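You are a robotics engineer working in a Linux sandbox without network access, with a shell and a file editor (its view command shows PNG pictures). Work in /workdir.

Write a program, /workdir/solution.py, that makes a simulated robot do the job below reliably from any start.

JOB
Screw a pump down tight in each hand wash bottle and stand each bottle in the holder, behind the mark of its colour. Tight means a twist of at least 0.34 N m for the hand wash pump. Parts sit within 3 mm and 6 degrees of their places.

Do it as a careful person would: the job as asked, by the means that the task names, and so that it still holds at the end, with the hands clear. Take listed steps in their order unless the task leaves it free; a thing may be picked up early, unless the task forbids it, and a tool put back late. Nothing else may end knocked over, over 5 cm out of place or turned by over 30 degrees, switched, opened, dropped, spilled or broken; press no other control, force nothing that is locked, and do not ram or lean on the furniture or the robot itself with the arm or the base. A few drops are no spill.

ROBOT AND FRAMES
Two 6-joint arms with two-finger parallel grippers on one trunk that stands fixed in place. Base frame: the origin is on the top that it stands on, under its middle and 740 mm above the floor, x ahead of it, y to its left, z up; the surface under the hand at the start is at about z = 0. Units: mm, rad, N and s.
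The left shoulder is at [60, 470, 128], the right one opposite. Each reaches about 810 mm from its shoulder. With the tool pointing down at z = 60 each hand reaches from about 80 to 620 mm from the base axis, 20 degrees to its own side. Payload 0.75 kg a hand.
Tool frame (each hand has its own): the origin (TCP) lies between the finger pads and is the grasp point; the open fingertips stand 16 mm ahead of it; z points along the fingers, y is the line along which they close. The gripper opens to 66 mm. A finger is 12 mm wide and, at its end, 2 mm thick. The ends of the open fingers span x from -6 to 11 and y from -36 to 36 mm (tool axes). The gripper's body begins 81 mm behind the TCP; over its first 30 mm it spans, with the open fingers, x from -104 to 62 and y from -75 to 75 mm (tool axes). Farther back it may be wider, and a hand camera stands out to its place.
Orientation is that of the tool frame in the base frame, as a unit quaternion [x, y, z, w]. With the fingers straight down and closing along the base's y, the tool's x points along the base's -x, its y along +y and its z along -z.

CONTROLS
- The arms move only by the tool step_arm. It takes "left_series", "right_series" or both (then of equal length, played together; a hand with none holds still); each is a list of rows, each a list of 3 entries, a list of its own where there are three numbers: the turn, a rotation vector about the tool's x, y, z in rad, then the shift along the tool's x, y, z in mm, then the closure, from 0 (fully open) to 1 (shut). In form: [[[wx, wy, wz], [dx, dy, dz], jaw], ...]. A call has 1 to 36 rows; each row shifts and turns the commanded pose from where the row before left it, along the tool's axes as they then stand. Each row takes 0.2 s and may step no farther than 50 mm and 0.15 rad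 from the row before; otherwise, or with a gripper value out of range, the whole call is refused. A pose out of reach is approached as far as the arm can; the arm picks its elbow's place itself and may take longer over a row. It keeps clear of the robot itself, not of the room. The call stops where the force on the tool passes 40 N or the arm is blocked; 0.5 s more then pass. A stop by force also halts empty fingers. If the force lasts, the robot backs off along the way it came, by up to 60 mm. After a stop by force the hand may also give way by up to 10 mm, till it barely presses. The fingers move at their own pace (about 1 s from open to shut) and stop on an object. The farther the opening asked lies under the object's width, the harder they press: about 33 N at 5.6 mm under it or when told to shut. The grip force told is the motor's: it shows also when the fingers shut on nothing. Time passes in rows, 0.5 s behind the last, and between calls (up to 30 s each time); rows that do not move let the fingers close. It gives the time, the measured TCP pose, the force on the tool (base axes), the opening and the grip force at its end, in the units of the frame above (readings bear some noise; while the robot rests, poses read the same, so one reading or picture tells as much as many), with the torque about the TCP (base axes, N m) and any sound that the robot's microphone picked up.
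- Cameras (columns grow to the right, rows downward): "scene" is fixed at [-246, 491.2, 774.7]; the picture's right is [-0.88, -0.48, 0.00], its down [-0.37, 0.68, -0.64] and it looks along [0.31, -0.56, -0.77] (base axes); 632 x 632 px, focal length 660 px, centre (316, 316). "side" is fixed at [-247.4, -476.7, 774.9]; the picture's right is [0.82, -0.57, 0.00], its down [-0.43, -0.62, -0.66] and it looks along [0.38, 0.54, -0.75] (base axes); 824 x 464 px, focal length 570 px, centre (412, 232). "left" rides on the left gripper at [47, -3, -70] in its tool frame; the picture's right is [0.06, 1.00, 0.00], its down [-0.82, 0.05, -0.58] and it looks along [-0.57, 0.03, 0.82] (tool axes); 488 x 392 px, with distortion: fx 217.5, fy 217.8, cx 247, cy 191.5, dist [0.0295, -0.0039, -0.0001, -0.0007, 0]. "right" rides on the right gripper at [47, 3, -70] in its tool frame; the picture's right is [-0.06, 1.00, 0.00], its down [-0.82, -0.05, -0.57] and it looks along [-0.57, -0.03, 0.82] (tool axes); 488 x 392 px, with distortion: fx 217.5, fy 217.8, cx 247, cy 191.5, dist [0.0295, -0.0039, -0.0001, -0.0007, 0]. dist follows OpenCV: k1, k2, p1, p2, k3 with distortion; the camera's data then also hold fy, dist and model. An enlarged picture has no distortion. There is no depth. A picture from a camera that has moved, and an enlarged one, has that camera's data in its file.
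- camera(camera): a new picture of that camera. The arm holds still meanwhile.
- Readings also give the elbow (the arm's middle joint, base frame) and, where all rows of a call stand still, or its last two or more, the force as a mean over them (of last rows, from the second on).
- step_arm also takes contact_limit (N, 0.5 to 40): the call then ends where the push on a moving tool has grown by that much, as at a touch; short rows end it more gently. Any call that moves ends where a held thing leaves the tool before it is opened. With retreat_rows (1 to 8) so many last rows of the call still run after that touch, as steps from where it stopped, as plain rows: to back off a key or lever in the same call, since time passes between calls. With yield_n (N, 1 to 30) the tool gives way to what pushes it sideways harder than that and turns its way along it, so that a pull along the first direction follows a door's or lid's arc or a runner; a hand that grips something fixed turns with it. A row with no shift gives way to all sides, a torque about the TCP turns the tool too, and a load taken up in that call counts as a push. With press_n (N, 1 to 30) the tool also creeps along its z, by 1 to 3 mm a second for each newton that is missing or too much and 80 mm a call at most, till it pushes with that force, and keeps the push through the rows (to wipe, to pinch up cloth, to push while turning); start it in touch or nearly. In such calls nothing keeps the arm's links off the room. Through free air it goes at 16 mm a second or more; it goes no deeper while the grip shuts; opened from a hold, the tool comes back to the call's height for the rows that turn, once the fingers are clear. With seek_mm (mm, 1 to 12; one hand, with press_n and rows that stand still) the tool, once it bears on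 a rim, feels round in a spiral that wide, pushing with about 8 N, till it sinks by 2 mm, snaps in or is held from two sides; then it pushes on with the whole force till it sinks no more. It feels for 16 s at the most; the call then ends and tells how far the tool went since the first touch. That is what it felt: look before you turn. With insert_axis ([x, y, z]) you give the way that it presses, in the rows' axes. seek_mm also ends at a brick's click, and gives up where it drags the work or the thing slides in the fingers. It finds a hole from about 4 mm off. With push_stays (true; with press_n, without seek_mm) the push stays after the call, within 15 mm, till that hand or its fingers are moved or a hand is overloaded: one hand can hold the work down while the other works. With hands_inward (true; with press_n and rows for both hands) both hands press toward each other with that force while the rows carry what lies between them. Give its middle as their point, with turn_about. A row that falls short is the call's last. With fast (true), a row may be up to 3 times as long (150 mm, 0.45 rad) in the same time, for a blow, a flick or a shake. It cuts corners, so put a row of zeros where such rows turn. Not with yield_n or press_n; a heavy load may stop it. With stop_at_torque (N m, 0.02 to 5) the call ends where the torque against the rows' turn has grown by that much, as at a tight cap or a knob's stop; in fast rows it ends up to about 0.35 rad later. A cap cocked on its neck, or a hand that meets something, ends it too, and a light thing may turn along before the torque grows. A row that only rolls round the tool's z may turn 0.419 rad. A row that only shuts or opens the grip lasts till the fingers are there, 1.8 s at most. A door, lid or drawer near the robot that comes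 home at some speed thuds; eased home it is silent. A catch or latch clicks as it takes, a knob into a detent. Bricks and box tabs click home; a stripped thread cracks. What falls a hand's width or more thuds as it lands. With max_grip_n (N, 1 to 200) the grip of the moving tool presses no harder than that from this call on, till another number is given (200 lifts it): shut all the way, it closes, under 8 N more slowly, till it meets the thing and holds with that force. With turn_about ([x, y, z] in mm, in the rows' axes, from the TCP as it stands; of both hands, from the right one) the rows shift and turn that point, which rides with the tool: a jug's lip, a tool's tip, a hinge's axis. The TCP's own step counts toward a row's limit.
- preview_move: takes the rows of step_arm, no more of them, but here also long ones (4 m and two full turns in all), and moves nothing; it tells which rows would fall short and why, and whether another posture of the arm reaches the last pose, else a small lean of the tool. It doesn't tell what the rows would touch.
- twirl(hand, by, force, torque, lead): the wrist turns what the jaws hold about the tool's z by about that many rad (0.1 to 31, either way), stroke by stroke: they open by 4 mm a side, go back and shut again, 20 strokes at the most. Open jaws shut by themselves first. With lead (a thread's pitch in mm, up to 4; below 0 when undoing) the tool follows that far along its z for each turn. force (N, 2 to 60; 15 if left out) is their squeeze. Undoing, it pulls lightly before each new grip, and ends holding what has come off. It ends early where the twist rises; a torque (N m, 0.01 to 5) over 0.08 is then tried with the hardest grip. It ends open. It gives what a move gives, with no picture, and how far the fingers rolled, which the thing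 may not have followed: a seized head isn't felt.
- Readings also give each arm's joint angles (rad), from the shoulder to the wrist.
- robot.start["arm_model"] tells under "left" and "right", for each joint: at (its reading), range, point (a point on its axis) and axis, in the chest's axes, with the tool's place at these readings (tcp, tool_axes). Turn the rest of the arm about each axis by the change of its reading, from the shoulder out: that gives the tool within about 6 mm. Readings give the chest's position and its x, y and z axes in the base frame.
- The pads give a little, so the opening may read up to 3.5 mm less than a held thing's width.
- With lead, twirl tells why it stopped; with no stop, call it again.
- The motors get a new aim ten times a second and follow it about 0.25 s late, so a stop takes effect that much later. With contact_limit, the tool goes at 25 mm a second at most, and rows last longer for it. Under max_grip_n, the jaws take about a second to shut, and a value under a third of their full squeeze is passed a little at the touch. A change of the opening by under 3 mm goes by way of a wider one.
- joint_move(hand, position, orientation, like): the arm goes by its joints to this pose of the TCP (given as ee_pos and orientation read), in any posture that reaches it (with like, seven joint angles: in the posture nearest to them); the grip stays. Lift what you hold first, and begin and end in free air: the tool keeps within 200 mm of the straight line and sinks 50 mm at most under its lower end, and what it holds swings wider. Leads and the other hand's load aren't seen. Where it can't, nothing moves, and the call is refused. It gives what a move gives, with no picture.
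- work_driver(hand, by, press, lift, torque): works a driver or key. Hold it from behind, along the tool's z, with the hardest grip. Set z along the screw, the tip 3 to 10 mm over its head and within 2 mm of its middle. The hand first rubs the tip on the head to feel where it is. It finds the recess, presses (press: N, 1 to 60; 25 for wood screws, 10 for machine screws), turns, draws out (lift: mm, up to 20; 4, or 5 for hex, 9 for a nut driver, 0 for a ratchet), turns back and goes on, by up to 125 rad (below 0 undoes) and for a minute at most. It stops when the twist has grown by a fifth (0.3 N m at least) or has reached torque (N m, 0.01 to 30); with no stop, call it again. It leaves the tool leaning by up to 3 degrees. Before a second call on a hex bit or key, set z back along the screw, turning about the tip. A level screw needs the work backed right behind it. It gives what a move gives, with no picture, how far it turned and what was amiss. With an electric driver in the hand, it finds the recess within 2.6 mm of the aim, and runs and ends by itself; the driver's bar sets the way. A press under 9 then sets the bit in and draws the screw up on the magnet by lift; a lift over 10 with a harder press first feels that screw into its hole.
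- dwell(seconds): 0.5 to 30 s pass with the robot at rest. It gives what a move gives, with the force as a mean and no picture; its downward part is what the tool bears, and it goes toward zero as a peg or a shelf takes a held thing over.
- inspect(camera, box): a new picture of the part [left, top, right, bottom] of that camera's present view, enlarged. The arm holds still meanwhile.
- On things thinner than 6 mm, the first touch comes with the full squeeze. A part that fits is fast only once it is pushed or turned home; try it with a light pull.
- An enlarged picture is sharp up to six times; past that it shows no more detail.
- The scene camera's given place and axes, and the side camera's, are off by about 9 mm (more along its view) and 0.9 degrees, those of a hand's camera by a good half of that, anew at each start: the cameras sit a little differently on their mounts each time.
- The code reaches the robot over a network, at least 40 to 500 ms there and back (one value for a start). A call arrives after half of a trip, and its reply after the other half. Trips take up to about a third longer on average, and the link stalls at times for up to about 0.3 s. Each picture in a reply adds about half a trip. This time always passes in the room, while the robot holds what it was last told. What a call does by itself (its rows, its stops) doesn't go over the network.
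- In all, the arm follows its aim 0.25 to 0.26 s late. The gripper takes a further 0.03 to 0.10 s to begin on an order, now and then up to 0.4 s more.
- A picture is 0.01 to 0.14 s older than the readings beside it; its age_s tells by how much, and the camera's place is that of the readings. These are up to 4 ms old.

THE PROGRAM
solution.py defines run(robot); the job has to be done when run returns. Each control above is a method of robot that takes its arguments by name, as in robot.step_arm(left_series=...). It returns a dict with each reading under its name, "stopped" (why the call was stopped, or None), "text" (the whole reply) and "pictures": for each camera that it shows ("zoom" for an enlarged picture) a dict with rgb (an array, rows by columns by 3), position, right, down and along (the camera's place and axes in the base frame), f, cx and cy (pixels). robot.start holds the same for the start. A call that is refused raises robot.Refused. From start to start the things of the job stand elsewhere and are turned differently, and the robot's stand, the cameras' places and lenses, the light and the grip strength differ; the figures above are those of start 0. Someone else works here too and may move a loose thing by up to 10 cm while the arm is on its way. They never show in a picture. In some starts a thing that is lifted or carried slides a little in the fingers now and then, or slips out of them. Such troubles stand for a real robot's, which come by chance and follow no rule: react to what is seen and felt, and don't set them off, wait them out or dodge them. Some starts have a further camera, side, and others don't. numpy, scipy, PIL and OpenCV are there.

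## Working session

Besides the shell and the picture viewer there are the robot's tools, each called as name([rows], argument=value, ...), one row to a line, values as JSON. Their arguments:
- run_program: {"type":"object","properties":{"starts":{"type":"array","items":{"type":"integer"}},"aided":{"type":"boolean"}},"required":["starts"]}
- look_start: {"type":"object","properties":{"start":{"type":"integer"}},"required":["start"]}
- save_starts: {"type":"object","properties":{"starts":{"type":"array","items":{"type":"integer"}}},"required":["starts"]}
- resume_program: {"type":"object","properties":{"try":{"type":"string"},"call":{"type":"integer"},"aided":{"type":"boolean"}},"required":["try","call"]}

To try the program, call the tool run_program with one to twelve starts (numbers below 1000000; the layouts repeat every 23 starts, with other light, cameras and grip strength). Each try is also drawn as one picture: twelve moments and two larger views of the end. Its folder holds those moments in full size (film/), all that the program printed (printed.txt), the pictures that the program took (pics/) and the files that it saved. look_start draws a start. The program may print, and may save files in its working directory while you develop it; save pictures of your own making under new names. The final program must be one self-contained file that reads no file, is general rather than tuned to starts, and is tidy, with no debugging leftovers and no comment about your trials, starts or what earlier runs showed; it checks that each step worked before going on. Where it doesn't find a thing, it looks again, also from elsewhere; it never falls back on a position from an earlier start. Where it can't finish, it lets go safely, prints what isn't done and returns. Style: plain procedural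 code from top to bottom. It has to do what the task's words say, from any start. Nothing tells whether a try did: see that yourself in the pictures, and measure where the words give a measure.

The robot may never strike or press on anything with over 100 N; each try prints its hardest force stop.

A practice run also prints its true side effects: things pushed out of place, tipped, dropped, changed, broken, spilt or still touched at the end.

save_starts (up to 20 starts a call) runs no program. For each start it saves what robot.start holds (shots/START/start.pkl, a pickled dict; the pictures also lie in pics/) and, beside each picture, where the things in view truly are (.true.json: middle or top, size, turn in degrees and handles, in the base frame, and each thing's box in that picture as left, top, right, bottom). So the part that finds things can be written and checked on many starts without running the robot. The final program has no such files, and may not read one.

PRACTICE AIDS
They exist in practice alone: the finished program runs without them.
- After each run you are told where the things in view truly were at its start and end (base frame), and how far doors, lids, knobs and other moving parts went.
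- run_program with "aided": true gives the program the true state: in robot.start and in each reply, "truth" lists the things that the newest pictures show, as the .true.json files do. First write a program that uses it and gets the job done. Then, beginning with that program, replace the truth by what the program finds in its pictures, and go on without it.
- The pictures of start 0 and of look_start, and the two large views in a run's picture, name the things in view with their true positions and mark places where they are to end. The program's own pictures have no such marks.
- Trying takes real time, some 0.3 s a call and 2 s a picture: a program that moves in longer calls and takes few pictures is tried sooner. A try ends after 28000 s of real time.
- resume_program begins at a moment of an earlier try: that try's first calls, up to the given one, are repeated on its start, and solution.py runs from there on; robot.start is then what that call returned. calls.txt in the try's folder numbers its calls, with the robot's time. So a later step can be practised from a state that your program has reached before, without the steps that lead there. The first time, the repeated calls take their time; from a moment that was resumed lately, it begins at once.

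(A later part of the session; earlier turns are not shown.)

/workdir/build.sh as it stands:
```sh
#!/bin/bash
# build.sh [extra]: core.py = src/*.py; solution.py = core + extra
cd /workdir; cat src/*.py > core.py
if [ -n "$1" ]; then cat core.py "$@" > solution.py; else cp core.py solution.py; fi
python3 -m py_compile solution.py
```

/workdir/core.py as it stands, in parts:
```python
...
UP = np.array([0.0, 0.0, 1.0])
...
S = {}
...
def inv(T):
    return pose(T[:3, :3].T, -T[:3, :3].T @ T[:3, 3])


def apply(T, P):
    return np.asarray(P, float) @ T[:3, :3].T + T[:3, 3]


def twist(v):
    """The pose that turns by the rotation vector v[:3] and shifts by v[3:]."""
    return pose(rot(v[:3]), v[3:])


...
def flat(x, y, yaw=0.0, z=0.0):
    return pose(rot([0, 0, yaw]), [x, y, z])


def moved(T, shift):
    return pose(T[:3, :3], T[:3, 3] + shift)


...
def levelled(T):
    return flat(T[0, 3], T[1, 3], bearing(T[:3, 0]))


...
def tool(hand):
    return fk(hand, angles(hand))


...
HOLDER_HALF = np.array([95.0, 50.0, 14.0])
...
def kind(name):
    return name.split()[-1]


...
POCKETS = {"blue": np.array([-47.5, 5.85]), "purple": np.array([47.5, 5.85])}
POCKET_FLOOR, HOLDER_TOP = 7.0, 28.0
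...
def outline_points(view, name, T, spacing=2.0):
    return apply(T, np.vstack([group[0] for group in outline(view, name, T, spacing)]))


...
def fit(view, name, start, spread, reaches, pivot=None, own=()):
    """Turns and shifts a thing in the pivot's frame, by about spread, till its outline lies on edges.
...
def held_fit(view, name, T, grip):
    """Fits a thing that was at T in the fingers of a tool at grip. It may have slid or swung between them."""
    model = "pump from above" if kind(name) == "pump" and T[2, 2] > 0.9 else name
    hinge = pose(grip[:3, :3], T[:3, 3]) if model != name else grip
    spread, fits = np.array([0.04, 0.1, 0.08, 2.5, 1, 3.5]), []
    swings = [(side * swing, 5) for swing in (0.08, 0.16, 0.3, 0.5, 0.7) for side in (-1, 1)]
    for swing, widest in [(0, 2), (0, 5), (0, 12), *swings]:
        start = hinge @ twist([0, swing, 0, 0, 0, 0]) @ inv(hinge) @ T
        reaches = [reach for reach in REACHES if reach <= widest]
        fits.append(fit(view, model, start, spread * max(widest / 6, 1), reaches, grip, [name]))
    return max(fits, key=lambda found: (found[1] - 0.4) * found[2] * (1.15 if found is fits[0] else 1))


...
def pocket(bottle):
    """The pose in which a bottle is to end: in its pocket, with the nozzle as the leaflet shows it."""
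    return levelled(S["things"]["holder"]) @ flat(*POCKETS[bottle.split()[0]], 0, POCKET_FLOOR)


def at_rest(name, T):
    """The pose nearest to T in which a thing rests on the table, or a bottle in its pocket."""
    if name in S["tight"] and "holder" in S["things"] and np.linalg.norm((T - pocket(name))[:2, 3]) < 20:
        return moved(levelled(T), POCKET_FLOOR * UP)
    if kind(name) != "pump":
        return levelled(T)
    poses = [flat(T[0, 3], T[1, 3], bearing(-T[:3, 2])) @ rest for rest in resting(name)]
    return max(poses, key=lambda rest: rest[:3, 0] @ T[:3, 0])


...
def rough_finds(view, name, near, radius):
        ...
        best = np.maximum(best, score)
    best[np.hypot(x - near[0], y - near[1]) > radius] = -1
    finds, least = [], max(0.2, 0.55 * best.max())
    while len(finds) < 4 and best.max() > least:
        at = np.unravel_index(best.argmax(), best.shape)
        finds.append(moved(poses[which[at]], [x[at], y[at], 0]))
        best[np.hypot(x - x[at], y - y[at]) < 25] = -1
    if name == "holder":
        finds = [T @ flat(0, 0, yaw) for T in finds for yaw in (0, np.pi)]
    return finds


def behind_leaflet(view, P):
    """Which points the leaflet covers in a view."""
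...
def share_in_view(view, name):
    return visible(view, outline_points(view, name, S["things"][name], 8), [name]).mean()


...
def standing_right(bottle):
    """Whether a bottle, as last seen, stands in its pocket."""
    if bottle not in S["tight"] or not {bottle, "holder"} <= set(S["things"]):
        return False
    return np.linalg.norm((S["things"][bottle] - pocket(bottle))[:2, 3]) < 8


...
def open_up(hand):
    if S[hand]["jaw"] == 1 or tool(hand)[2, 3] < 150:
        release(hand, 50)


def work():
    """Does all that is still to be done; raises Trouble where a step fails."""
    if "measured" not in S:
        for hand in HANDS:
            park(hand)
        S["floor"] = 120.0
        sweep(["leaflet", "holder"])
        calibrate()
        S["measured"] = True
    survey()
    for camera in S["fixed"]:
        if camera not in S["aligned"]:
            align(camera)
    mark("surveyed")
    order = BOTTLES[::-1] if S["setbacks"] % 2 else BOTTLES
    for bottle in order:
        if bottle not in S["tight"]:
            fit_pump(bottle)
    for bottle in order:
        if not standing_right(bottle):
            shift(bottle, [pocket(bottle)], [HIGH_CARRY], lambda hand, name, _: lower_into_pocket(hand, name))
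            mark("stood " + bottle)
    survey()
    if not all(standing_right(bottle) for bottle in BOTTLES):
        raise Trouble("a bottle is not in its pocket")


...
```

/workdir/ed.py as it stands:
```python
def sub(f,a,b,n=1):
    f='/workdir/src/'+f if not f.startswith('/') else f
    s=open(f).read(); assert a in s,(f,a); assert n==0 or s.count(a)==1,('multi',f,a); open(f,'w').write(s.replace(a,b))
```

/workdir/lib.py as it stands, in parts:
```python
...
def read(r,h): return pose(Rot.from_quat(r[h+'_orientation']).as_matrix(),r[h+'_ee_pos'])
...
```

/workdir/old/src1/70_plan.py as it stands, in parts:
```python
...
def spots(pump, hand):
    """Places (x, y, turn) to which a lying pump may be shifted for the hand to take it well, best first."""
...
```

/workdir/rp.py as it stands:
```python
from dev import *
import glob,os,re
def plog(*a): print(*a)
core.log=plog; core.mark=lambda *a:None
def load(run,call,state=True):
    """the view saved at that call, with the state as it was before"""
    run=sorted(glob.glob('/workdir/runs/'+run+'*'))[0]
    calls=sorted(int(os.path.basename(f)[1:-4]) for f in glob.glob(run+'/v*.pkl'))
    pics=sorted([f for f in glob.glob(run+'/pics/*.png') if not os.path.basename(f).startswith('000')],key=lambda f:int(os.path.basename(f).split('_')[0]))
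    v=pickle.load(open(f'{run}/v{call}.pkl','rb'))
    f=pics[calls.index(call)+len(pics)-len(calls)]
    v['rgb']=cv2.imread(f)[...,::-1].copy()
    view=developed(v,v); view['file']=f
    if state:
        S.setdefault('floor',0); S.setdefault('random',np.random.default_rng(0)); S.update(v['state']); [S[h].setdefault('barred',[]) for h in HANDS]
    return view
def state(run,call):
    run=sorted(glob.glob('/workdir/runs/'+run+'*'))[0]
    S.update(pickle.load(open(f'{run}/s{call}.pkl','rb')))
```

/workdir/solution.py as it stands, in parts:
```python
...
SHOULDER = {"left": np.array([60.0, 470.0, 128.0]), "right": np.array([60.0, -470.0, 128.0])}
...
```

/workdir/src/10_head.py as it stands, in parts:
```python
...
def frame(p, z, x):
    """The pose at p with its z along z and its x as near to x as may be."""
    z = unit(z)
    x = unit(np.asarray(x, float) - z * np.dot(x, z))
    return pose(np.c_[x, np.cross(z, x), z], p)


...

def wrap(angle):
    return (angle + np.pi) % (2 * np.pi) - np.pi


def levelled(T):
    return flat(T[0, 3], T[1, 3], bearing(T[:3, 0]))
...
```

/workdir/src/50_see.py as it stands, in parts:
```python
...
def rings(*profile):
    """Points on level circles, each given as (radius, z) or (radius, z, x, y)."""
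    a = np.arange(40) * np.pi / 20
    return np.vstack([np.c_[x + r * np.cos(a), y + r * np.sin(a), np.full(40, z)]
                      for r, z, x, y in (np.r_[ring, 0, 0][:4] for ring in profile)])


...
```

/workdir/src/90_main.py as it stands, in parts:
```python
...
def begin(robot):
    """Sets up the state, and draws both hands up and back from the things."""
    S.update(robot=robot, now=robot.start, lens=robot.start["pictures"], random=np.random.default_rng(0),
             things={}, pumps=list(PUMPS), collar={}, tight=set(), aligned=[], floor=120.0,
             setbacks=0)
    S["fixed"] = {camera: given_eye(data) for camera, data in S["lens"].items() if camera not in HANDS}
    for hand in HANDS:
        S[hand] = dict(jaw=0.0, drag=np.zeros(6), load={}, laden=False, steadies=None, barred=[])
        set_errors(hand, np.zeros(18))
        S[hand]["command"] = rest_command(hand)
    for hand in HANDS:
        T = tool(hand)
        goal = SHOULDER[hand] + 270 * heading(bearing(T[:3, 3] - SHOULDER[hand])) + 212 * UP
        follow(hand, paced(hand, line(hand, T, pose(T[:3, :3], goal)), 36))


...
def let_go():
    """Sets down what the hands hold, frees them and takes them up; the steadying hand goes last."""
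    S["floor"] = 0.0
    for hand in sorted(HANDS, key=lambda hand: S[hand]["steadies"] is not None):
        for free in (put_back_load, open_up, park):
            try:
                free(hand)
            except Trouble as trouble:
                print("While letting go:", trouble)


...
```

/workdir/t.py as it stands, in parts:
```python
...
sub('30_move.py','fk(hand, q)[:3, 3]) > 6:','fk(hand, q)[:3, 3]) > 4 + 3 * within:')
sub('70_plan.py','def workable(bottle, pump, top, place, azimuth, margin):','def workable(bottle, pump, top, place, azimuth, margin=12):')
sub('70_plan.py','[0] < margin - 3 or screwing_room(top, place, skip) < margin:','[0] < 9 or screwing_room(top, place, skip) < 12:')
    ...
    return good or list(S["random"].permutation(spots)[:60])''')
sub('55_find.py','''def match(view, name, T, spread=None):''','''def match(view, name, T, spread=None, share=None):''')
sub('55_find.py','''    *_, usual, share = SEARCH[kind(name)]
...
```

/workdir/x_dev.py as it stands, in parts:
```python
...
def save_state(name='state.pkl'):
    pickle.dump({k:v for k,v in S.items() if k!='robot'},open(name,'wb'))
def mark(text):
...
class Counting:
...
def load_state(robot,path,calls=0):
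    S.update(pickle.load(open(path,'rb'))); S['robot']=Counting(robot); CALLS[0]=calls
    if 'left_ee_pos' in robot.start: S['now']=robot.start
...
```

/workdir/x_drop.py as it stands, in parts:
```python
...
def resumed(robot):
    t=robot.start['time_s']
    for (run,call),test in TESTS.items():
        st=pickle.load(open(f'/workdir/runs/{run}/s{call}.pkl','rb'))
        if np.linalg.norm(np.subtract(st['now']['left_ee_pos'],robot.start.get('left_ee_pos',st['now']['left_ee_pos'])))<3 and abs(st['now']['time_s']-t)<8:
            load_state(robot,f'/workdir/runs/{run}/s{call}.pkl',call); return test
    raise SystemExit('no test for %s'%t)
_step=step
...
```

resume_program(try="031_start104", call=80)

```text
start 104: the program ran to its end; ended at 613 s after 232 calls; force stops 0; side effects: spilled 63 ml or g; something was spilt; picture: runs/032_start104/film.png
truly, at the start (base frame, mm): bottle holder middle [224.0, 81.0, 14.0], turned -107.0 degrees; hand wash bottle middle [71.0, -144.0, 56.0], turned 68.0 degrees; hand wash bottle middle [17.0, 196.0, 56.0], turned -54.0 degrees; hand wash pump middle [203.0, 307.0, 11.0], turned -113.0 degrees; hand wash pump middle [109.0, -269.0, 11.0], turned -79.0 degrees; hand wash leaflet middle [450.0, 130.0, 133.0], turned -93.0 degrees
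truly, at the end (base frame, mm): bottle holder middle [224.0, 81.0, 14.0], turned -107.0 degrees; hand wash bottle middle [256.0, 313.0, 29.0], turned 27.0 degrees; hand wash bottle middle [17.0, 196.0, 56.0], turned -54.0 degrees; hand wash pump middle [186.0, 283.0, 12.0], turned -134.0 degrees; hand wash pump middle [109.0, -269.0, 11.0], turned -79.0 degrees; hand wash leaflet middle [450.0, 130.0, 133.0], turned -93.0 degrees
Trouble: not found: blue bottle
Trouble: not found: blue bottle
Trouble: not found: blue bottle
Trouble: not found: blue bottle
Trouble: not found: blue bottle
```

resume_program(try="031_start109", call=88)

```text
start 109: the program ran to its end; ended at 825 s after 415 calls; force stops 0; side effects: spilled 5 ml or g; something was spilt; picture: runs/033_start109/film.png
truly, at the start (base frame, mm): bottle holder middle [213.0, 28.0, 14.0], turned -81.0 degrees; hand wash bottle middle [34.0, -206.0, 56.0], turned 93.0 degrees; hand wash bottle middle [92.0, 151.0, 56.0], turned -130.0 degrees; hand wash pump middle [227.0, 336.0, 11.0], turned -100.0 degrees; hand wash pump middle [306.0, -244.0, 11.0], turned -87.0 degrees; hand wash leaflet middle [473.0, 41.0, 133.0], turned -94.0 degrees
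truly, at the end (base frame, mm): bottle holder middle [213.0, 28.0, 14.0], turned -81.0 degrees; hand wash bottle middle [233.0, 403.0, 56.0], turned 143.0 degrees; hand wash bottle middle [40.0, -213.0, 56.0], turned -118.0 degrees; hand wash pump middle [329.0, 287.0, 11.0], turned -40.0 degrees; hand wash pump middle [178.0, -229.0, 12.0], turned -103.0 degrees
Trouble: not found: blue bottle
Trouble: the purple bottle has slipped out of the hand
Trouble: there is no place to work on the blue bottle
Trouble: the right arm was stopped on its way: staged drop
Trouble: there is no place to work on the blue bottle
```

resume_program(try="031_start110", call=112)

```text
start 110: the program ran to its end; ended at 671 s after 257 calls; force stops 0; side effects: spilled 62 ml or g; something was spilt; picture: runs/034_start110/film.png
truly, at the start (base frame, mm): bottle holder middle [157.0, 11.0, 14.0], turned -89.0 degrees; hand wash bottle middle [100.0, -147.0, 56.0], turned -121.0 degrees; hand wash bottle middle [189.0, 186.0, 56.0], turned -78.0 degrees; hand wash pump middle [135.0, 322.0, 11.0], turned -137.0 degrees; hand wash pump middle [229.0, -203.0, 11.0], turned -67.0 degrees; hand wash leaflet middle [467.0, -28.0, 133.0], turned -90.0 degrees
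truly, at the end (base frame, mm): bottle holder middle [157.0, 11.0, 14.0], turned -89.0 degrees; hand wash bottle middle [306.0, 218.0, 29.0], turned 9.0 degrees; hand wash bottle middle [191.0, 185.0, 56.0], turned -83.0 degrees; hand wash pump middle [135.0, 322.0, 11.0], turned -137.0 degrees; hand wash pump middle [229.0, -203.0, 11.0], turned -67.0 degrees
Trouble: not found: blue bottle
Trouble: not found: blue bottle
Trouble: not found: blue bottle
Trouble: not found: blue bottle
Trouble: not found: blue bottle
```

```bash
cd /workdir; for d in 032_start104 033_start109 034_start110; do echo "== $d"; grep -v " roll " runs/$d/log.txt | cut -c1-170 | head -9; sed -n "$(( $(grep -m1 -o '#[0-9]*' runs/$d/log.txt | tr -d '#') - 6 )),+7p" runs/$d/calls.txt; done; python3 - <<'E'
import pickle,glob,os
for d in ('032_start104','033_start109','034_start110'):
    c=min(int(os.path.basename(f)[1:-4]) for f in glob.glob(f'/workdir/runs/{d}/v*.pkl'))
    st=pickle.load(open(f'/workdir/runs/{d}/v{c}.pkl','rb'))['state']
    print(d,c,{k:st['now'][k] for k in ('left_ee_pos','left_grip_width','left_grip_force')},st['left']['steadies'])
E
```

```text
== 032_start104
 219.8 #82    refind left holder None
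 219.8 #83    refind right leaflet ([ 0.25 -0.27 -0.16] 0.97 103)
 219.8 #83    refind right holder ([-0.12  3.51  0.14] 1.00 345)
 219.8 #84    refind left blue bottle None
 219.8 #84    refind left purple bottle None
 219.8 #84    refind left first pump None
 219.8 #84    refind left second pump None
 219.8 #85    refind right purple bottle ([-0.19 -0.77 -0.06] 0.87 158)
 219.8 #85    refind right first pump ([-0.98  8.73  0.34] 0.77 263)
76 207.6 s step_arm
77 208.6 s step_arm
78 210.3 s step_arm
79 211.1 s step_arm
80 212.6 s step_arm
81 219.8 s step_arm
82 219.9 s camera
83 220.3 s camera
== 033_start109
 220.0 #90    refind left leaflet None
 220.0 #90    refind left holder None
 220.0 #91    refind right leaflet ([ 0.98 17.77 -3.17] 0.93 80)
 220.0 #91    refind right holder ([-1.89 -1.7  -0.03] 1.00 348)
 220.0 #92    refind left blue bottle None
 220.0 #92    refind left purple bottle None
 220.0 #92    refind left first pump None
 220.0 #92    refind left second pump None
 220.0 #93    refind right blue bottle None
84 207.8 s step_arm
85 208.8 s step_arm
86 210.4 s step_arm
87 211.2 s step_arm
88 212.6 s step_arm
89 220.0 s step_arm
90 220.1 s camera
91 220.7 s camera
== 034_start110
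 257.8 #115    refind left leaflet None
 257.8 #115    refind left holder None
 257.8 #116    refind right holder ([-2.83 -3.01 -0.3 ] 1.00 343)
 262.1 #118    refind right leaflet ([-0.17  2.24 -2.4 ] 0.99 116)
 262.1 #119    refind left blue bottle None
 262.1 #119    refind left purple bottle None
 262.1 #119    refind left first pump None
 262.1 #119    refind left second pump None
 262.1 #120    refind right purple bottle ([-2.75 -0.27 -0.15] 0.81 151)
109 246.9 s step_arm
110 248.4 s step_arm
111 249.2 s step_arm
112 250.6 s step_arm
113 256.8 s step_arm
114 257.8 s step_arm
115 257.9 s camera
116 258.4 s camera
032_start104 82 {'left_ee_pos': [208.1, 386.5, 337.2], 'left_grip_width': 53.5, 'left_grip_force': 30.1} blue bottle
033_start109 90 {'left_ee_pos': [209.7, 376.6, 339.6], 'left_grip_width': 54.5, 'left_grip_force': 32.7} blue bottle
034_start110 115 {'left_ee_pos': [211.1, 385.5, 337.8], 'left_grip_width': 54.4, 'left_grip_force': 32.3} blue bottle
```

```bash
cd /workdir && cat > x_tests.py <<'E'
def in_neck(n,p): return kind(n)=='pump' and 130<p[2,3]<185 and p[2,2]>0.98 and np.linalg.norm((p-S['things']['blue bottle'])[:2,3])<10
TESTS={('031_start104',67):lambda n,p:kind(n)=='pump' and p[2,3]>130,('031_start109',68):lambda n,p:kind(n)=='pump' and p[2,3]>222,('031_start110',73):in_neck}
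E
python3 - <<'E'
from ed import sub
sub('/workdir/x_drop.py','''        if np.linalg.norm(np.subtract(st['now']['left_ee_pos'],robot.start.get('left_ee_pos',st['now']['left_ee_pos'])))<3 and abs(st['now']['time_s']-t)<8:
            load_state(robot,f'/workdir/runs/{run}/s{call}.pkl',call); return test
''','''        if run.split('_')[1]==os.getcwd().split('_')[-1] and abs(st['now']['time_s']-t)<12:
            load_state(robot,f'/workdir/runs/{run}/s{call}.pkl',call); return test
    for (run,call),test in TESTS.items():
        line=open(f'/workdir/runs/{run}/calls.txt').read().split('\\n')[call-1]
        if abs(float(line.split()[1])-t)<0.06:
            load_state(robot,f'/workdir/runs/{run}/s{call}.pkl',call); return test
''')
E
for a in "104 67" "109 68" "110 73"; do set -- $a; sed -n "$(($2-1)),$(($2+1))p" runs/031_start$1/calls.txt | tr '\n' ';'; echo; done; ./build.sh x_dev.py x_drop.py x_tests.py
```

```text
66 188.0 s camera;67 190.8 s camera;68 199.7 s step_arm;
67 180.8 s camera;68 184.0 s camera;69 193.9 s step_arm;
72 182.7 s camera;73 185.3 s camera;74 192.9 s step_arm;
```

resume_program(try="031_start104", call=67)

```text
start 104: the program ran to its end; ended at 860 s after 442 calls; force stops 0; side effects: none; picture: runs/035_start104/film.png
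truly, at the start (base frame, mm): bottle holder middle [224.0, 81.0, 14.0], turned -107.0 degrees; hand wash bottle middle [71.0, -144.0, 56.0], turned 68.0 degrees; hand wash bottle middle [17.0, 196.0, 56.0], turned -54.0 degrees; hand wash pump middle [203.0, 307.0, 11.0], turned -113.0 degrees; hand wash pump middle [109.0, -269.0, 11.0], turned -79.0 degrees; hand wash leaflet middle [450.0, 130.0, 133.0], turned -93.0 degrees
truly, at the end (base frame, mm): bottle holder middle [224.0, 81.0, 14.0], turned -107.0 degrees; hand wash bottle middle [245.0, 124.0, 64.0], turned 38.0 degrees; hand wash bottle middle [216.0, 34.0, 64.0], turned -33.0 degrees; hand wash pump middle [212.0, 21.0, 80.0], turned -107.0 degrees; hand wash pump middle [240.0, 111.0, 80.0], turned -108.0 degrees; hand wash leaflet middle [450.0, 130.0, 133.0], turned -93.0 degrees
Trouble: the right arm was stopped on its way: staged drop
done
```

resume_program(try="031_start109", call=68)

```text
start 109: the program ran to its end; ended at 1017 s after 539 calls; force stops 0; side effects: none; picture: runs/036_start109/film.png
truly, at the start (base frame, mm): bottle holder middle [213.0, 28.0, 14.0], turned -81.0 degrees; hand wash bottle middle [34.0, -206.0, 56.0], turned 93.0 degrees; hand wash bottle middle [92.0, 151.0, 56.0], turned -130.0 degrees; hand wash pump middle [227.0, 336.0, 11.0], turned -100.0 degrees; hand wash pump middle [306.0, -244.0, 11.0], turned -87.0 degrees; hand wash leaflet middle [473.0, 41.0, 133.0], turned -94.0 degrees
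truly, at the end (base frame, mm): bottle holder middle [213.0, 28.0, 14.0], turned -81.0 degrees; hand wash bottle middle [211.0, 78.0, 64.0], turned -155.0 degrees; hand wash bottle middle [226.0, -17.0, 64.0], turned -86.0 degrees; hand wash pump middle [228.0, -30.0, 80.0], turned -82.0 degrees; hand wash pump middle [213.0, 64.0, 80.0], turned -82.0 degrees
Trouble: the right arm was stopped on its way: staged drop
Trouble: the purple bottle is not where it was
done
```

resume_program(try="031_start110", call=73)

```text
start 110: the program crashed; ended at 185 s after 0 calls; force stops 0; side effects: none; picture: runs/037_start110/film.png
truly, at the start (base frame, mm): bottle holder middle [157.0, 11.0, 14.0], turned -89.0 degrees; hand wash bottle middle [100.0, -147.0, 56.0], turned -121.0 degrees; hand wash bottle middle [189.0, 186.0, 56.0], turned -78.0 degrees; hand wash pump middle [135.0, 322.0, 11.0], turned -137.0 degrees; hand wash pump middle [229.0, -203.0, 11.0], turned -67.0 degrees; hand wash leaflet middle [467.0, -28.0, 133.0], turned -90.0 degrees
truly, at the end (base frame, mm): bottle holder middle [157.0, 11.0, 14.0], turned -89.0 degrees; hand wash bottle middle [100.0, -147.0, 56.0], turned -121.0 degrees; hand wash bottle middle [189.0, 186.0, 56.0], turned -78.0 degrees; hand wash pump middle [135.0, 322.0, 11.0], turned -137.0 degrees; hand wash pump middle [229.0, -203.0, 11.0], turned -67.0 degrees
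no test for 184.8
```

```bash
cd /workdir; for d in 035_start104 036_start109 037_start110; do echo "== $d"; grep -E "STAGED|Trouble|MARK (surveyed|let)|TIGHT|collar" runs/$d/log.txt | awk '/collar/ {if (n++>3) next} {print}' | cut -c1-290; done
```

```text
== 035_start104
 189.6 #71 MARK surveyed cpu 1 {'holder': [225.0, 79.8, 0.1], 'leaflet': [453.6, 123.4, 1.8], 'blue bottle': [70.0, -144.3, -0.1], 'purple bottle': [19.7, 195.9, 0.0], 'first pump': [178.3, 331.6, 15.9], 'second pump': [68.4, -262.4, 15.8]}
 242.8 #104 STAGED DROP second pump [  72.14 -222.52  130.17]
 242.8 #104 Trouble: the right arm was stopped on its way: staged drop @ work>fit_pump>insert>travel>run_legs
 263.6 #113 MARK let go cpu 5 {'holder': [225.0, 79.8, 0.1], 'leaflet': [453.6, 123.4, 1.8], 'blue bottle': [70.3, -145.1, 0.2], 'purple bottle': [19.7, 195.9, 0.0], 'first pump': [178.3, 331.6, 15.9], 'second pump': [70.0, -216.3, 15.8]}
 267.0 #118 collar [  68.09 -146.24  114.52] [-0.01 -0.01  1.  ] 0.24 84
 274.9 #123 collar [ 18.44 194.16 116.35] [-0.    0.01  1.  ] 0.14 87
 290.2 #132 MARK surveyed cpu 9 {'holder': [225.4, 79.7, 0.1], 'leaflet': [454.0, 123.5, 1.9], 'blue bottle': [69.6, -146.3, -0.1], 'purple bottle': [19.6, 195.4, 0.0], 'first pump': [178.6, 331.1, 15.9], 'second pump': [264.2, -209.7, 15.8]}
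 424.4 #220 collar [ 19.41 196.55 112.63] [0. 0. 1.] 0.99 81
 464.6 #247 collar [ 19.19 196.4  110.27] [-0.  0.  1.] 0.99 76
 518.1 #284 TIGHT purple bottle 0.64 0.40 107.38
 733.8 #425 TIGHT blue bottle 0.56 0.40 108.20
== 036_start109
 183.0 #72 MARK surveyed cpu 2 {'leaflet': [475.6, 38.8, 1.2], 'holder': [213.8, 30.0, 0.2], 'blue bottle': [36.7, -203.9, -0.1], 'purple bottle': [92.7, 151.0, 0.0], 'first pump': [192.5, 354.9, 16.0], 'second pump': [269.9, -231.3, 15.8]}
 238.6 #110 STAGED DROP second pump [ 167.56 -175.81  227.23]
 238.6 #110 Trouble: the right arm was stopped on its way: staged drop @ work>fit_pump>insert>travel>run_legs
 255.0 #116 MARK let go cpu 5 {'leaflet': [475.6, 38.8, 1.2], 'holder': [213.8, 30.0, 0.2], 'blue bottle': [32.9, -206.4, 1.0], 'purple bottle': [92.7, 151.0, 0.0], 'first pump': [192.5, 354.9, 16.0], 'second pump': [269.8, -232.5, 15.9]}
 262.6 #125 collar [  33.47 -205.89  116.42] [-0.01 -0.    1.  ] 0.17 18
 273.2 #132 collar [ 91.86 150.37 115.32] [-0.  0.  1.] 0.08 70
 276.3 #135 MARK surveyed cpu 8 {'leaflet': [474.9, 38.7, 1.3], 'holder': [213.5, 30.1, 0.1], 'purple bottle': [92.3, 151.5, 0.0], 'first pump': [192.1, 354.9, 16.0], 'second pump': [193.2, -129.5, 15.7], 'blue bottle': [35.5, -203.5, -0.1]}
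 373.0 #200 Trouble: the purple bottle is not where it was @ work>fit_pump>steady>take>sight
 382.8 #204 MARK let go cpu 16 {'leaflet': [474.9, 38.7, 1.3], 'holder': [213.5, 30.1, 0.1], 'purple bottle': [40.8, 225.4, -0.4], 'first pump': [264.6, 298.6, 16.5], 'second pump': [70.1, 171.9, 15.8], 'blue bottle': [35.5, -203.5, -0.1]}
 385.7 #209 collar [  35.04 -205.77  115.15] [-0.01 -0.    1.  ] 0.23 107
 392.2 #214 collar [ 36.23 226.97 119.6 ] [ 0.15 -0.01  0.99] 0.28 61
 414.8 #227 MARK surveyed cpu 20 {'leaflet': [474.9, 56.2, -1.5], 'holder': [212.7, 30.6, 0.1], 'purple bottle': [40.9, 223.5, -0.0], 'first pump': [263.8, 296.2, 15.9], 'blue bottle': [34.0, -207.0, -0.0], 'second pump': [193.8, -130.7, 15.8]}
 662.7 #384 TIGHT blue bottle 0.58 0.41 108.00
 873.0 #515 TIGHT purple bottle 0.58 0.41 107.06
== 037_start110grep: runs/037_start110/log.txt: No such file or directory
```

```bash
cd /workdir && awk '{c=substr($2,2)+0; if (c>=116 && c<=204) print}' runs/036_start109/log.txt | grep -E "pump|purple|MOVED|STATION" | cut -c1-150 | tail -48; ls runs/036_start109/pics | head -3
```

```text
 255.0 #116 MARK let go cpu 5 {'leaflet': [475.6, 38.8, 1.2], 'holder': [213.8, 30.0, 0.2], 'blue bottle': [32.9, -206.4, 1.0], 'purple bottle': [92.7
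 273.2 #131    refind left purple bottle ([-1.45 -0.02 -0.03] 0.77 147)
 276.3 #134    refind left purple bottle ([1.03 0.56 0.03] 0.93 113)
 276.3 #134    refind left first pump ([-0.36  0.05 -0.02] 0.92 230)
 276.3 #134    refind left second pump ([-74.32  98.21  -0.25] 0.68 202)
 276.3 #135    refind right second pump ([-76.67 103.02  -0.13] 0.86 221)
 276.3 #135 MARK surveyed cpu 8 {'leaflet': [474.9, 38.7, 1.3], 'holder': [213.5, 30.1, 0.1], 'purple bottle': [92.3, 151.5, 0.0], 'first pump': [192.
 276.3 #135 SHIFT first pump left [265.  300.   15.8] 18.00 True [ 1.27 -0.91  1.55 -1.9   5.74 -1.19]
 285.7 #139    refind left first pump ([0.22 0.37 0.02] 0.96 220)
 285.7 #140    refind right purple bottle ([-1.38 -2.63 -0.1 ] 0.81 154)
 289.4 #144 sight left first pump ([192.55 355.45  16.17] [0.45 0.52 0.2 ] 0.99 195)
 291.5 #146 sight left first pump ([192.46 355.37  16.11] [-0.09 -0.07 -0.06] 0.99 190)
 302.6 #155 in hand first pump [ 0.4  -0.31 -0.47  0.02 -0.61  0.44] [193.84 353.43  35.31] 0.99 168 F [-0.2  1.1 -2.4] M [-0.02 -0.05  0.  ] w 30.40 
 307.6 #157 in hand first pump [ 0.03  0.07 -0.04 -0.03 -0.04 -0.02] [265.89 298.03  35.15] 0.99 168 F [-2.3  1.7  0.1] M [-0.01  0.04 -0.05] w 30.40 
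 316.6 #163 sight left first pump ([264.64 298.62  16.49] [ 0.24 -0.12  0.69] 0.98 195)
 316.6 #163 STATION purple bottle first pump left [ 40. 225.   0.] 2.08
 322.7 #164 SHIFT purple bottle left [ 40. 225.   0.] 18.00 True [  2.72  -1.57   0.     0.     0.   115.01]
 329.4 #166    refind left purple bottle ([-0.43 -0.52 -0.04] 0.68 145)
 329.4 #166    refind left first pump ([-0.19  0.21 -0.32] 0.87 172)
 329.4 #167    refind right purple bottle ([-1.37 -1.49 -0.07] 0.84 154)
 329.4 #170 sight left purple bottle ([ 91.87 151.13  -0.02] [-0.41 -0.37 -0.03] 0.86 113)
 332.9 #172 sight left purple bottle ([ 91.45 151.35  -0.27] [-0.42  0.22 -0.25] 0.87 112)
 342.5 #180 in hand purple bottle [ 0.07 -0.01 -0.73  0.02 -0.    0.18] [ 91.61 150.58  19.17] 0.82 87 F [ 0.2 -0.3 -4.5] M [-0.04  0.01 -0.01] w 24.0
 345.5 #182 in hand purple bottle [ 0.03 -0.03 -0.44 -0.    0.11  0.01] [ 40.28 223.36  20.91] 0.82 87 F [ 1.3 -2.7 -1.1] M [-0.04 -0.02 -0.04] w 24.0
 354.3 #188 sight left purple bottle ([ 40.84 225.4   -0.37] [-0.15 -0.34 -0.37] 0.86 112)
 369.8 #195    refind left purple bottle ([ 0.6  -0.76  0.35] 0.83 149)
 369.8 #195    refind left first pump ([-0.58 -1.06 -0.59] 0.90 231)
 373.0 #199 sight right purple bottle None
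 373.0 #200 Trouble: the purple bottle is not where it was @ work>fit_pump>steady>take>sight
 373.0 #200 MARK trouble cpu 16 {'leaflet': [474.9, 38.7, 1.3], 'holder': [213.5, 30.1, 0.1], 'purple bottle': [40.8, 225.4, -0.4], 'first pump': [264
 382.8 #204 MARK let go cpu 16 {'leaflet': [474.9, 38.7, 1.3], 'holder': [213.5, 30.1, 0.1], 'purple bottle': [40.8, 225.4, -0.4], 'first pump': [264.
089_side.json
089_side.png
090_left.json
```

```bash
cd /workdir && awk '{c=substr($2,2)+0; if (c>=189 && c<=200) print}' runs/036_start109/log.txt | cut -c1-150; python3 -c "
import pickle
for c in (195,196,197,199):
    try:
        v=pickle.load(open(f'runs/036_start109/v{c}.pkl','rb')); print(c,v['camera'],{k:T[:3,3].round() for k,T in v['state']['things'].items()})
    except Exception as e: print(e)
"; cat pv.py; OPENBLAS_NUM_THREADS=1 python3 pv.py 036 195 196 199 200
```

```text
 369.8 #195    refind left holder ([-0.2   0.41 -0.03] 1.00 357)
 369.8 #195    refind left purple bottle ([ 0.6  -0.76  0.35] 0.83 149)
 369.8 #195    refind left first pump ([-0.58 -1.06 -0.59] 0.90 231)
 369.8 #196    refind scene blue bottle ([0.61 0.59 0.05] 0.80 140)
 369.8 #197    refind side leaflet ([ 0.04 -0.49 -2.57] 1.00 120)
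 373.0 #199 sight right purple bottle None
 373.0 #200 Trouble: the purple bottle is not where it was @ work>fit_pump>steady>take>sight
 373.0 #200 MARK trouble cpu 16 {'leaflet': [474.9, 38.7, 1.3], 'holder': [213.5, 30.1, 0.1], 'purple bottle': [40.8, 225.4, -0.4], 'first pump': [264
195 left {'leaflet': array([475.,  39.,   1.]), 'holder': array([213.,  30.,   0.]), 'purple bottle': array([ 41., 225.,  -0.]), 'first pump': array([265., 299.,  16.]), 'second pump': array([ 193., -130.,   16.]), 'blue bottle': array([  35., -204.,   -0.])}
196 scene {'leaflet': array([475.,  39.,   1.]), 'holder': array([213.,  30.,   0.]), 'purple bottle': array([ 41., 225.,  -0.]), 'first pump': array([265., 299.,  16.]), 'second pump': array([ 193., -130.,   16.]), 'blue bottle': array([  35., -204.,   -0.])}
197 side {'leaflet': array([475.,  39.,   1.]), 'holder': array([213.,  30.,   0.]), 'purple bottle': array([ 41., 225.,  -0.]), 'first pump': array([265., 299.,  16.]), 'second pump': array([ 193., -130.,   16.]), 'blue bottle': array([  35., -204.,   -0.])}
199 right {'leaflet': array([475.,  39.,   1.]), 'holder': array([213.,  30.,   0.]), 'purple bottle': array([ 41., 225.,  -0.]), 'first pump': array([265., 299.,  16.]), 'second pump': array([ 193., -130.,   16.]), 'blue bottle': array([  35., -204.,   -0.])}
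"""pv.py RUN call call ...: montage of the pictures at those calls, with the model outlines as believed"""
from rp import *
run=sys.argv[1]; ims=[]
for c in sys.argv[2:]:
    v=load(run,int(c)); k=640/v['rgb'].shape[1]; im=cv2.resize(v['rgb'][...,::-1].copy(),None,fx=k,fy=k,interpolation=cv2.INTER_CUBIC)
    for n in S['things']:
        if n=='leaflet': continue
        try:
            for u in pixels(v,outline_points(v,n,where(n),5)): cv2.circle(im,tuple((np.clip((u+.5)*k-.5,-1e4,1e4)*16).astype(int).tolist()),14,(0,255,0),-1,cv2.LINE_AA,4)
        except Exception as e: pass
    o=np.zeros((560,640,3),np.uint8); s=min(1,560/im.shape[0]); im=cv2.resize(im,None,fx=s,fy=s); o[:im.shape[0],:im.shape[1]]=im[:560,:640]
    cv2.putText(o,'#'+c+' '+v['camera'],(5,18),0,.6,(0,255,255)); ims.append(o)
while len(ims)%3: ims.append(ims[0]*0)
cv2.imwrite('v/p.png',np.vstack([np.hstack(ims[i:i+3]) for i in range(0,len(ims),3)]))
```

View /workdir/v/p.png

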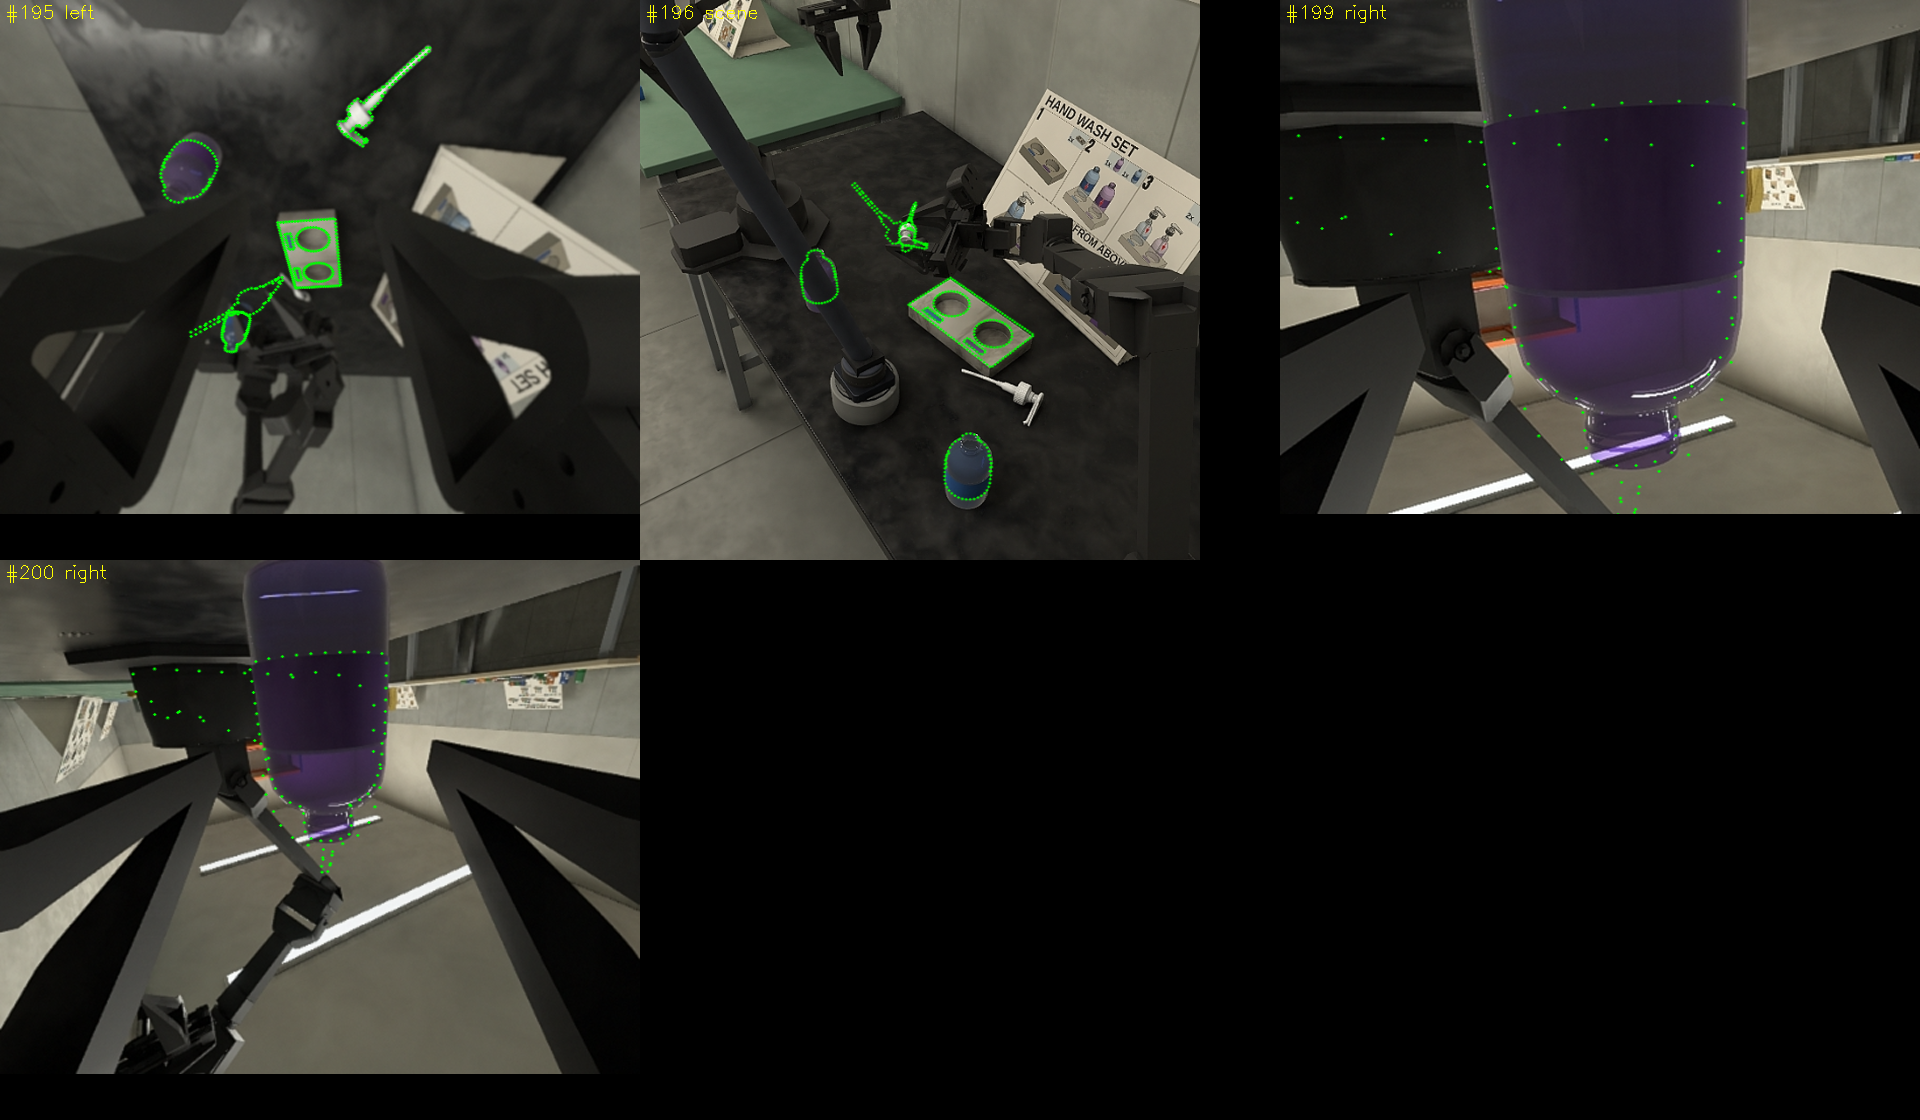

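```bash
cd /workdir && cat > a4.py <<'E'
from rp import *
for c in (199,200):
    v=load('036',c); T=S['things']['purple bottle']; n='purple bottle'
    print(c,v['camera'],share_in_view(v,n),len(outline_points(v,n,T)), v['eye'][:3,3].round(), tool('right')[:3,3].round())
    r=fit(v,n,T,np.array([0.005,0.005,0,20,20,.7]),(16,11,7,4,2.5,1.5)); print(r[0][:3,3],r[1],r[2])
print(pickle.load(open('runs/036_start109/s200.pkl','rb'))['things']['second pump'][:3,3])
E
OPENBLAS_NUM_THREADS=1 python3 a4.py; grep -n "#19[5-8] " runs/036_start109/log.txt | cut -c1-140
```

```text
199 right 0.375 127 [107. 101.  43.] [ 73. 167.  69.]
[ 40.49 224.39   0.29] 0.9811320754716981 53
200 right 0.375 131 [107. 101.  43.] [ 73. 167.  69.]
[ 40.05 224.77   0.19] 0.9615384615384616 52
[ 193.16 -129.52   15.75]
86: 369.8 #195    refind left holder ([-0.2   0.41 -0.03] 1.00 357)
87: 369.8 #195    refind left purple bottle ([ 0.6  -0.76  0.35] 0.83 149)
88: 369.8 #195    refind left first pump ([-0.58 -1.06 -0.59] 0.90 231)
89: 369.8 #196    refind scene blue bottle ([0.61 0.59 0.05] 0.80 140)
90: 369.8 #197    refind side leaflet ([ 0.04 -0.49 -2.57] 1.00 120)
```

```bash
cd /workdir && python3 - <<'E'
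from ed import sub
sub('90_main.py','''    if S[hand]["jaw"] == 1 or tool(hand)[2, 3] < 150:''','''    if S[hand]["jaw"] == 1 or S[hand]["load"] or tool(hand)[2, 3] < 150:''')
sub('55_find.py','''    """The pose nearest to T in which a thing rests on the table, or a bottle in its pocket."""
    if name in S["tight"] and "holder" in S["things"] and np.linalg.norm((T - pocket(name))[:2, 3]) < 20:
        return moved(levelled(T), POCKET_FLOOR * UP)
''','''    """The pose nearest to T in which a thing rests on the table, or a finished bottle in or on the holder."""
    if name in S["tight"] and "holder" in S["things"]:
        place = apply(inv(S["things"]["holder"]), T[:3, 3])[:2]
        if cdist([place], list(POCKETS.values())).min() < 20:
            return moved(levelled(T), POCKET_FLOOR * UP)
        if (np.abs(place) < HOLDER_HALF[:2]).all():
            return moved(levelled(T), HOLDER_TOP * UP)
''')
sub('55_find.py','''        finds = [T @ flat(0, 0, yaw) for T in finds for yaw in (0, np.pi)]
''','''        finds = [T @ flat(0, 0, yaw) for T in finds for yaw in (0, np.pi)]
    if name in S["tight"]:
        rays = [(view["eye"] - T)[:3, 3] - level * UP for T in finds]
        finds += [moved(T, HOLDER_TOP * ray / ray[2]) for T, ray in zip(finds, rays)]
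''')
sub('90_main.py','''    for bottle in order:
        if not standing_right(bottle):''','''    for bottle in sorted(order, key=lambda bottle: S["things"][bottle][2, 3] < POCKET_FLOOR / 2):
        if not standing_right(bottle):''')
sub('50_see.py','''    swings = [(side * swing, 5) for swing in (0.08, 0.16, 0.3, 0.5, 0.7) for side in (-1, 1)]
    for swing, widest in [(0, 2), (0, 5), (0, 12), *swings]:
        start = hinge @ twist([0, swing, 0, 0, 0, 0]) @ inv(hinge) @ T
''','''    swings = [(side * swing, 0, 5) for swing in (0.08, 0.16, 0.3, 0.5, 0.7) for side in (-1, 1)]
    for swing, drop, widest in [(0, 0, 2), (0, 0, 5), (0, 0, 12), (0, 8, 5), (0, 16, 5), *swings]:
        start = moved(hinge @ twist([0, swing, 0, 0, 0, 0]) @ inv(hinge) @ T, -drop * UP)
''')
E
cat > build.sh <<'E'
#!/bin/bash
# build.sh [extra]: core.py = src/*.py; solution.py = core + extra, or core without its log lines
cd /workdir; cat src/*.py > core.py
if [ -n "$1" ]; then cat core.py "$@" > solution.py; else grep -v -E "^\s*(log\(|mark\(|if S.get\('verbose'\))" core.py | sed -e :a -e '/^\n*$/{$d;N;ba' -e '}' > solution.py; fi
python3 -m py_compile solution.py
E
./build.sh; wc -l solution.py; awk 'length>120 {print NR": "length": "$0}' solution.py; python3 -m pyflakes solution.py 2>&1 | head; grep -n -E "log\(|mark\(|ft\(|verbose|start[0-9]|pickle|open\(" solution.py | head -20
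python3 - <<'E'
import ast,collections
src=open('/workdir/solution.py').read(); t=ast.parse(src)
loads=collections.Counter(n.id for n in ast.walk(t) if isinstance(n,ast.Name) and isinstance(n.ctx,ast.Load))
for n in t.body:
    if isinstance(n,(ast.FunctionDef,ast.ClassDef)) and not loads[n.name]: print('unused',n.name)
    if isinstance(n,ast.Assign):
        for x in ast.walk(n.targets[0]):
            if isinstance(x,ast.Name) and not loads[x.id]: print('unused',x.id)
    if isinstance(n,ast.FunctionDef):
        st={x.id for x in ast.walk(n) if isinstance(x,ast.Name) and isinstance(x.ctx,ast.Store)}|{a.arg for a in n.args.args}
        ld={x.id for x in ast.walk(n) if isinstance(x,ast.Name) and isinstance(x.ctx,ast.Load)}
        if st-ld-{'_'}: print(n.name,'unused locals',st-ld-{'_'})
import builtins
defined={x.id for x in ast.walk(t) if isinstance(x,ast.Name) and isinstance(x.ctx,ast.Store)}|{n.name for n in ast.walk(t) if isinstance(n,(ast.FunctionDef,ast.ClassDef,ast.ExceptHandler))}|{a.arg for a in ast.walk(t) if isinstance(a,ast.arg)}|{(a.asname or a.name) for a in ast.walk(t) if isinstance(a,ast.alias)}
print('undefined',set(loads)-defined-set(dir(builtins)))
E
```

```text
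1912 solution.py
597: 121:     return apply(frame(a, np.subtract(b, a), [0, 1, 0]), rings((radius, 0), (radius, np.linalg.norm(np.subtract(b, a)))))
1319: 122:     near = (gaps > 14) & (np.linalg.norm((places - SHOULDER[top])[:, :2], axis=1) < 500) & (way < (400 if pump else 2000))
1402: 122:                     merit = min(free, 25) + min(room, 25) - penalty - 2 * np.abs(last - first).sum() - 10 * k / len(goals)
1422: 122:     spots.sort(key=lambda spot: abs(spot[1, 3]) + 0.3 * np.linalg.norm((spot - end)[:2, 3]) + S["random"].uniform(0, 120))
python3.13: No module named pyflakes
854:        plan = np.log((plan + 10) / (np.percentile(plan[seen], 30) + 10)) / (1.5 if cue == "white" else 1.1)
1570:def shift(name, goals, heights, end=set_down):
1796:        shift(pump, clearing_spots(bottle, pump, top), [LOW_CARRY, HIGH_CARRY])
1801:        shift(bottle, [flat(*place[:2], yaw) for yaw in sorted(CIRCLE, key=abs)], [LOW_CARRY, HIGH_CARRY])
1891:            shift(bottle, [pocket(bottle)], [HIGH_CARRY], lambda hand, name, _: lower_into_pocket(hand, name))
unused wrap
unused run
undefined set()
```

```bash
cd /workdir && python3 - <<'E'
from ed import sub
sub('10_head.py','''def wrap(angle):
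    return (angle + np.pi) % (2 * np.pi) - np.pi


''','')
sub('50_see.py','''    return apply(frame(a, np.subtract(b, a), [0, 1, 0]), rings((radius, 0), (radius, np.linalg.norm(np.subtract(b, a)))))
''','''    axis = np.subtract(b, a)
    return apply(frame(a, axis, [0, 1, 0]), rings((radius, 0), (radius, np.linalg.norm(axis))))
''')
sub('70_plan.py','''    near = (gaps > 14) & (np.linalg.norm((places - SHOULDER[top])[:, :2], axis=1) < 500) & (way < (400 if pump else 2000))
''','''    reach = np.linalg.norm((places - SHOULDER[top])[:, :2], axis=1)
    near = (gaps > 14) & (reach < 500) & (way < (400 if pump else 2000))
''')
sub('70_plan.py','''                    merit = min(free, 25) + min(room, 25) - penalty - 2 * np.abs(last - first).sum() - 10 * k / len(goals)
                    merit += S["random"].uniform(0, 4 * S["setbacks"])
''','''                    merit = min(free, 25) + min(room, 25) - penalty - 2 * np.abs(last - first).sum()
                    merit += S["random"].uniform(0, 4 * S["setbacks"]) - 10 * k / len(goals)
''')
sub('70_plan.py','''    spots.sort(key=lambda spot: abs(spot[1, 3]) + 0.3 * np.linalg.norm((spot - end)[:2, 3]) + S["random"].uniform(0, 120))
''','''    spots.sort(key=lambda T: abs(T[1, 3]) + 0.3 * np.linalg.norm((T - end)[:2, 3]) + S["random"].uniform(0, 120))
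''')
sub('90_main.py','''             setbacks=0)
''','''             setbacks=0, failures=(Trouble, robot.Refused, ValueError))
''')
sub('90_main.py','''            except Trouble as trouble:
                print("While''','''            except S["failures"] as trouble:
                print("While''')
sub('90_main.py','''        except Trouble as trouble:
            print("Trouble:"''','''        except S["failures"] as trouble:
            print("Trouble:"''')
sub('/workdir/x_dev.py',"if k!='robot'","if k not in ('robot','failures')")
sub('/workdir/x_dev.py',"S['robot']=Counting(robot);","S['robot']=Counting(robot); S['failures']=(Trouble,robot.Refused);")
E
./build.sh; awk 'length>120 {print NR": "length}' solution.py; tail -c 300 solution.py; cp solution.py final_1.py
```

```text
e:", trouble)
            S["setbacks"] += 1
            let_go()
    for bottle in BOTTLES:
        if bottle not in S["tight"]:
            print(f"Not done: the {bottle} has no tight pump.")
        if not standing_right(bottle):
            print(f"Not done: the {bottle} is not in the holder.")
```

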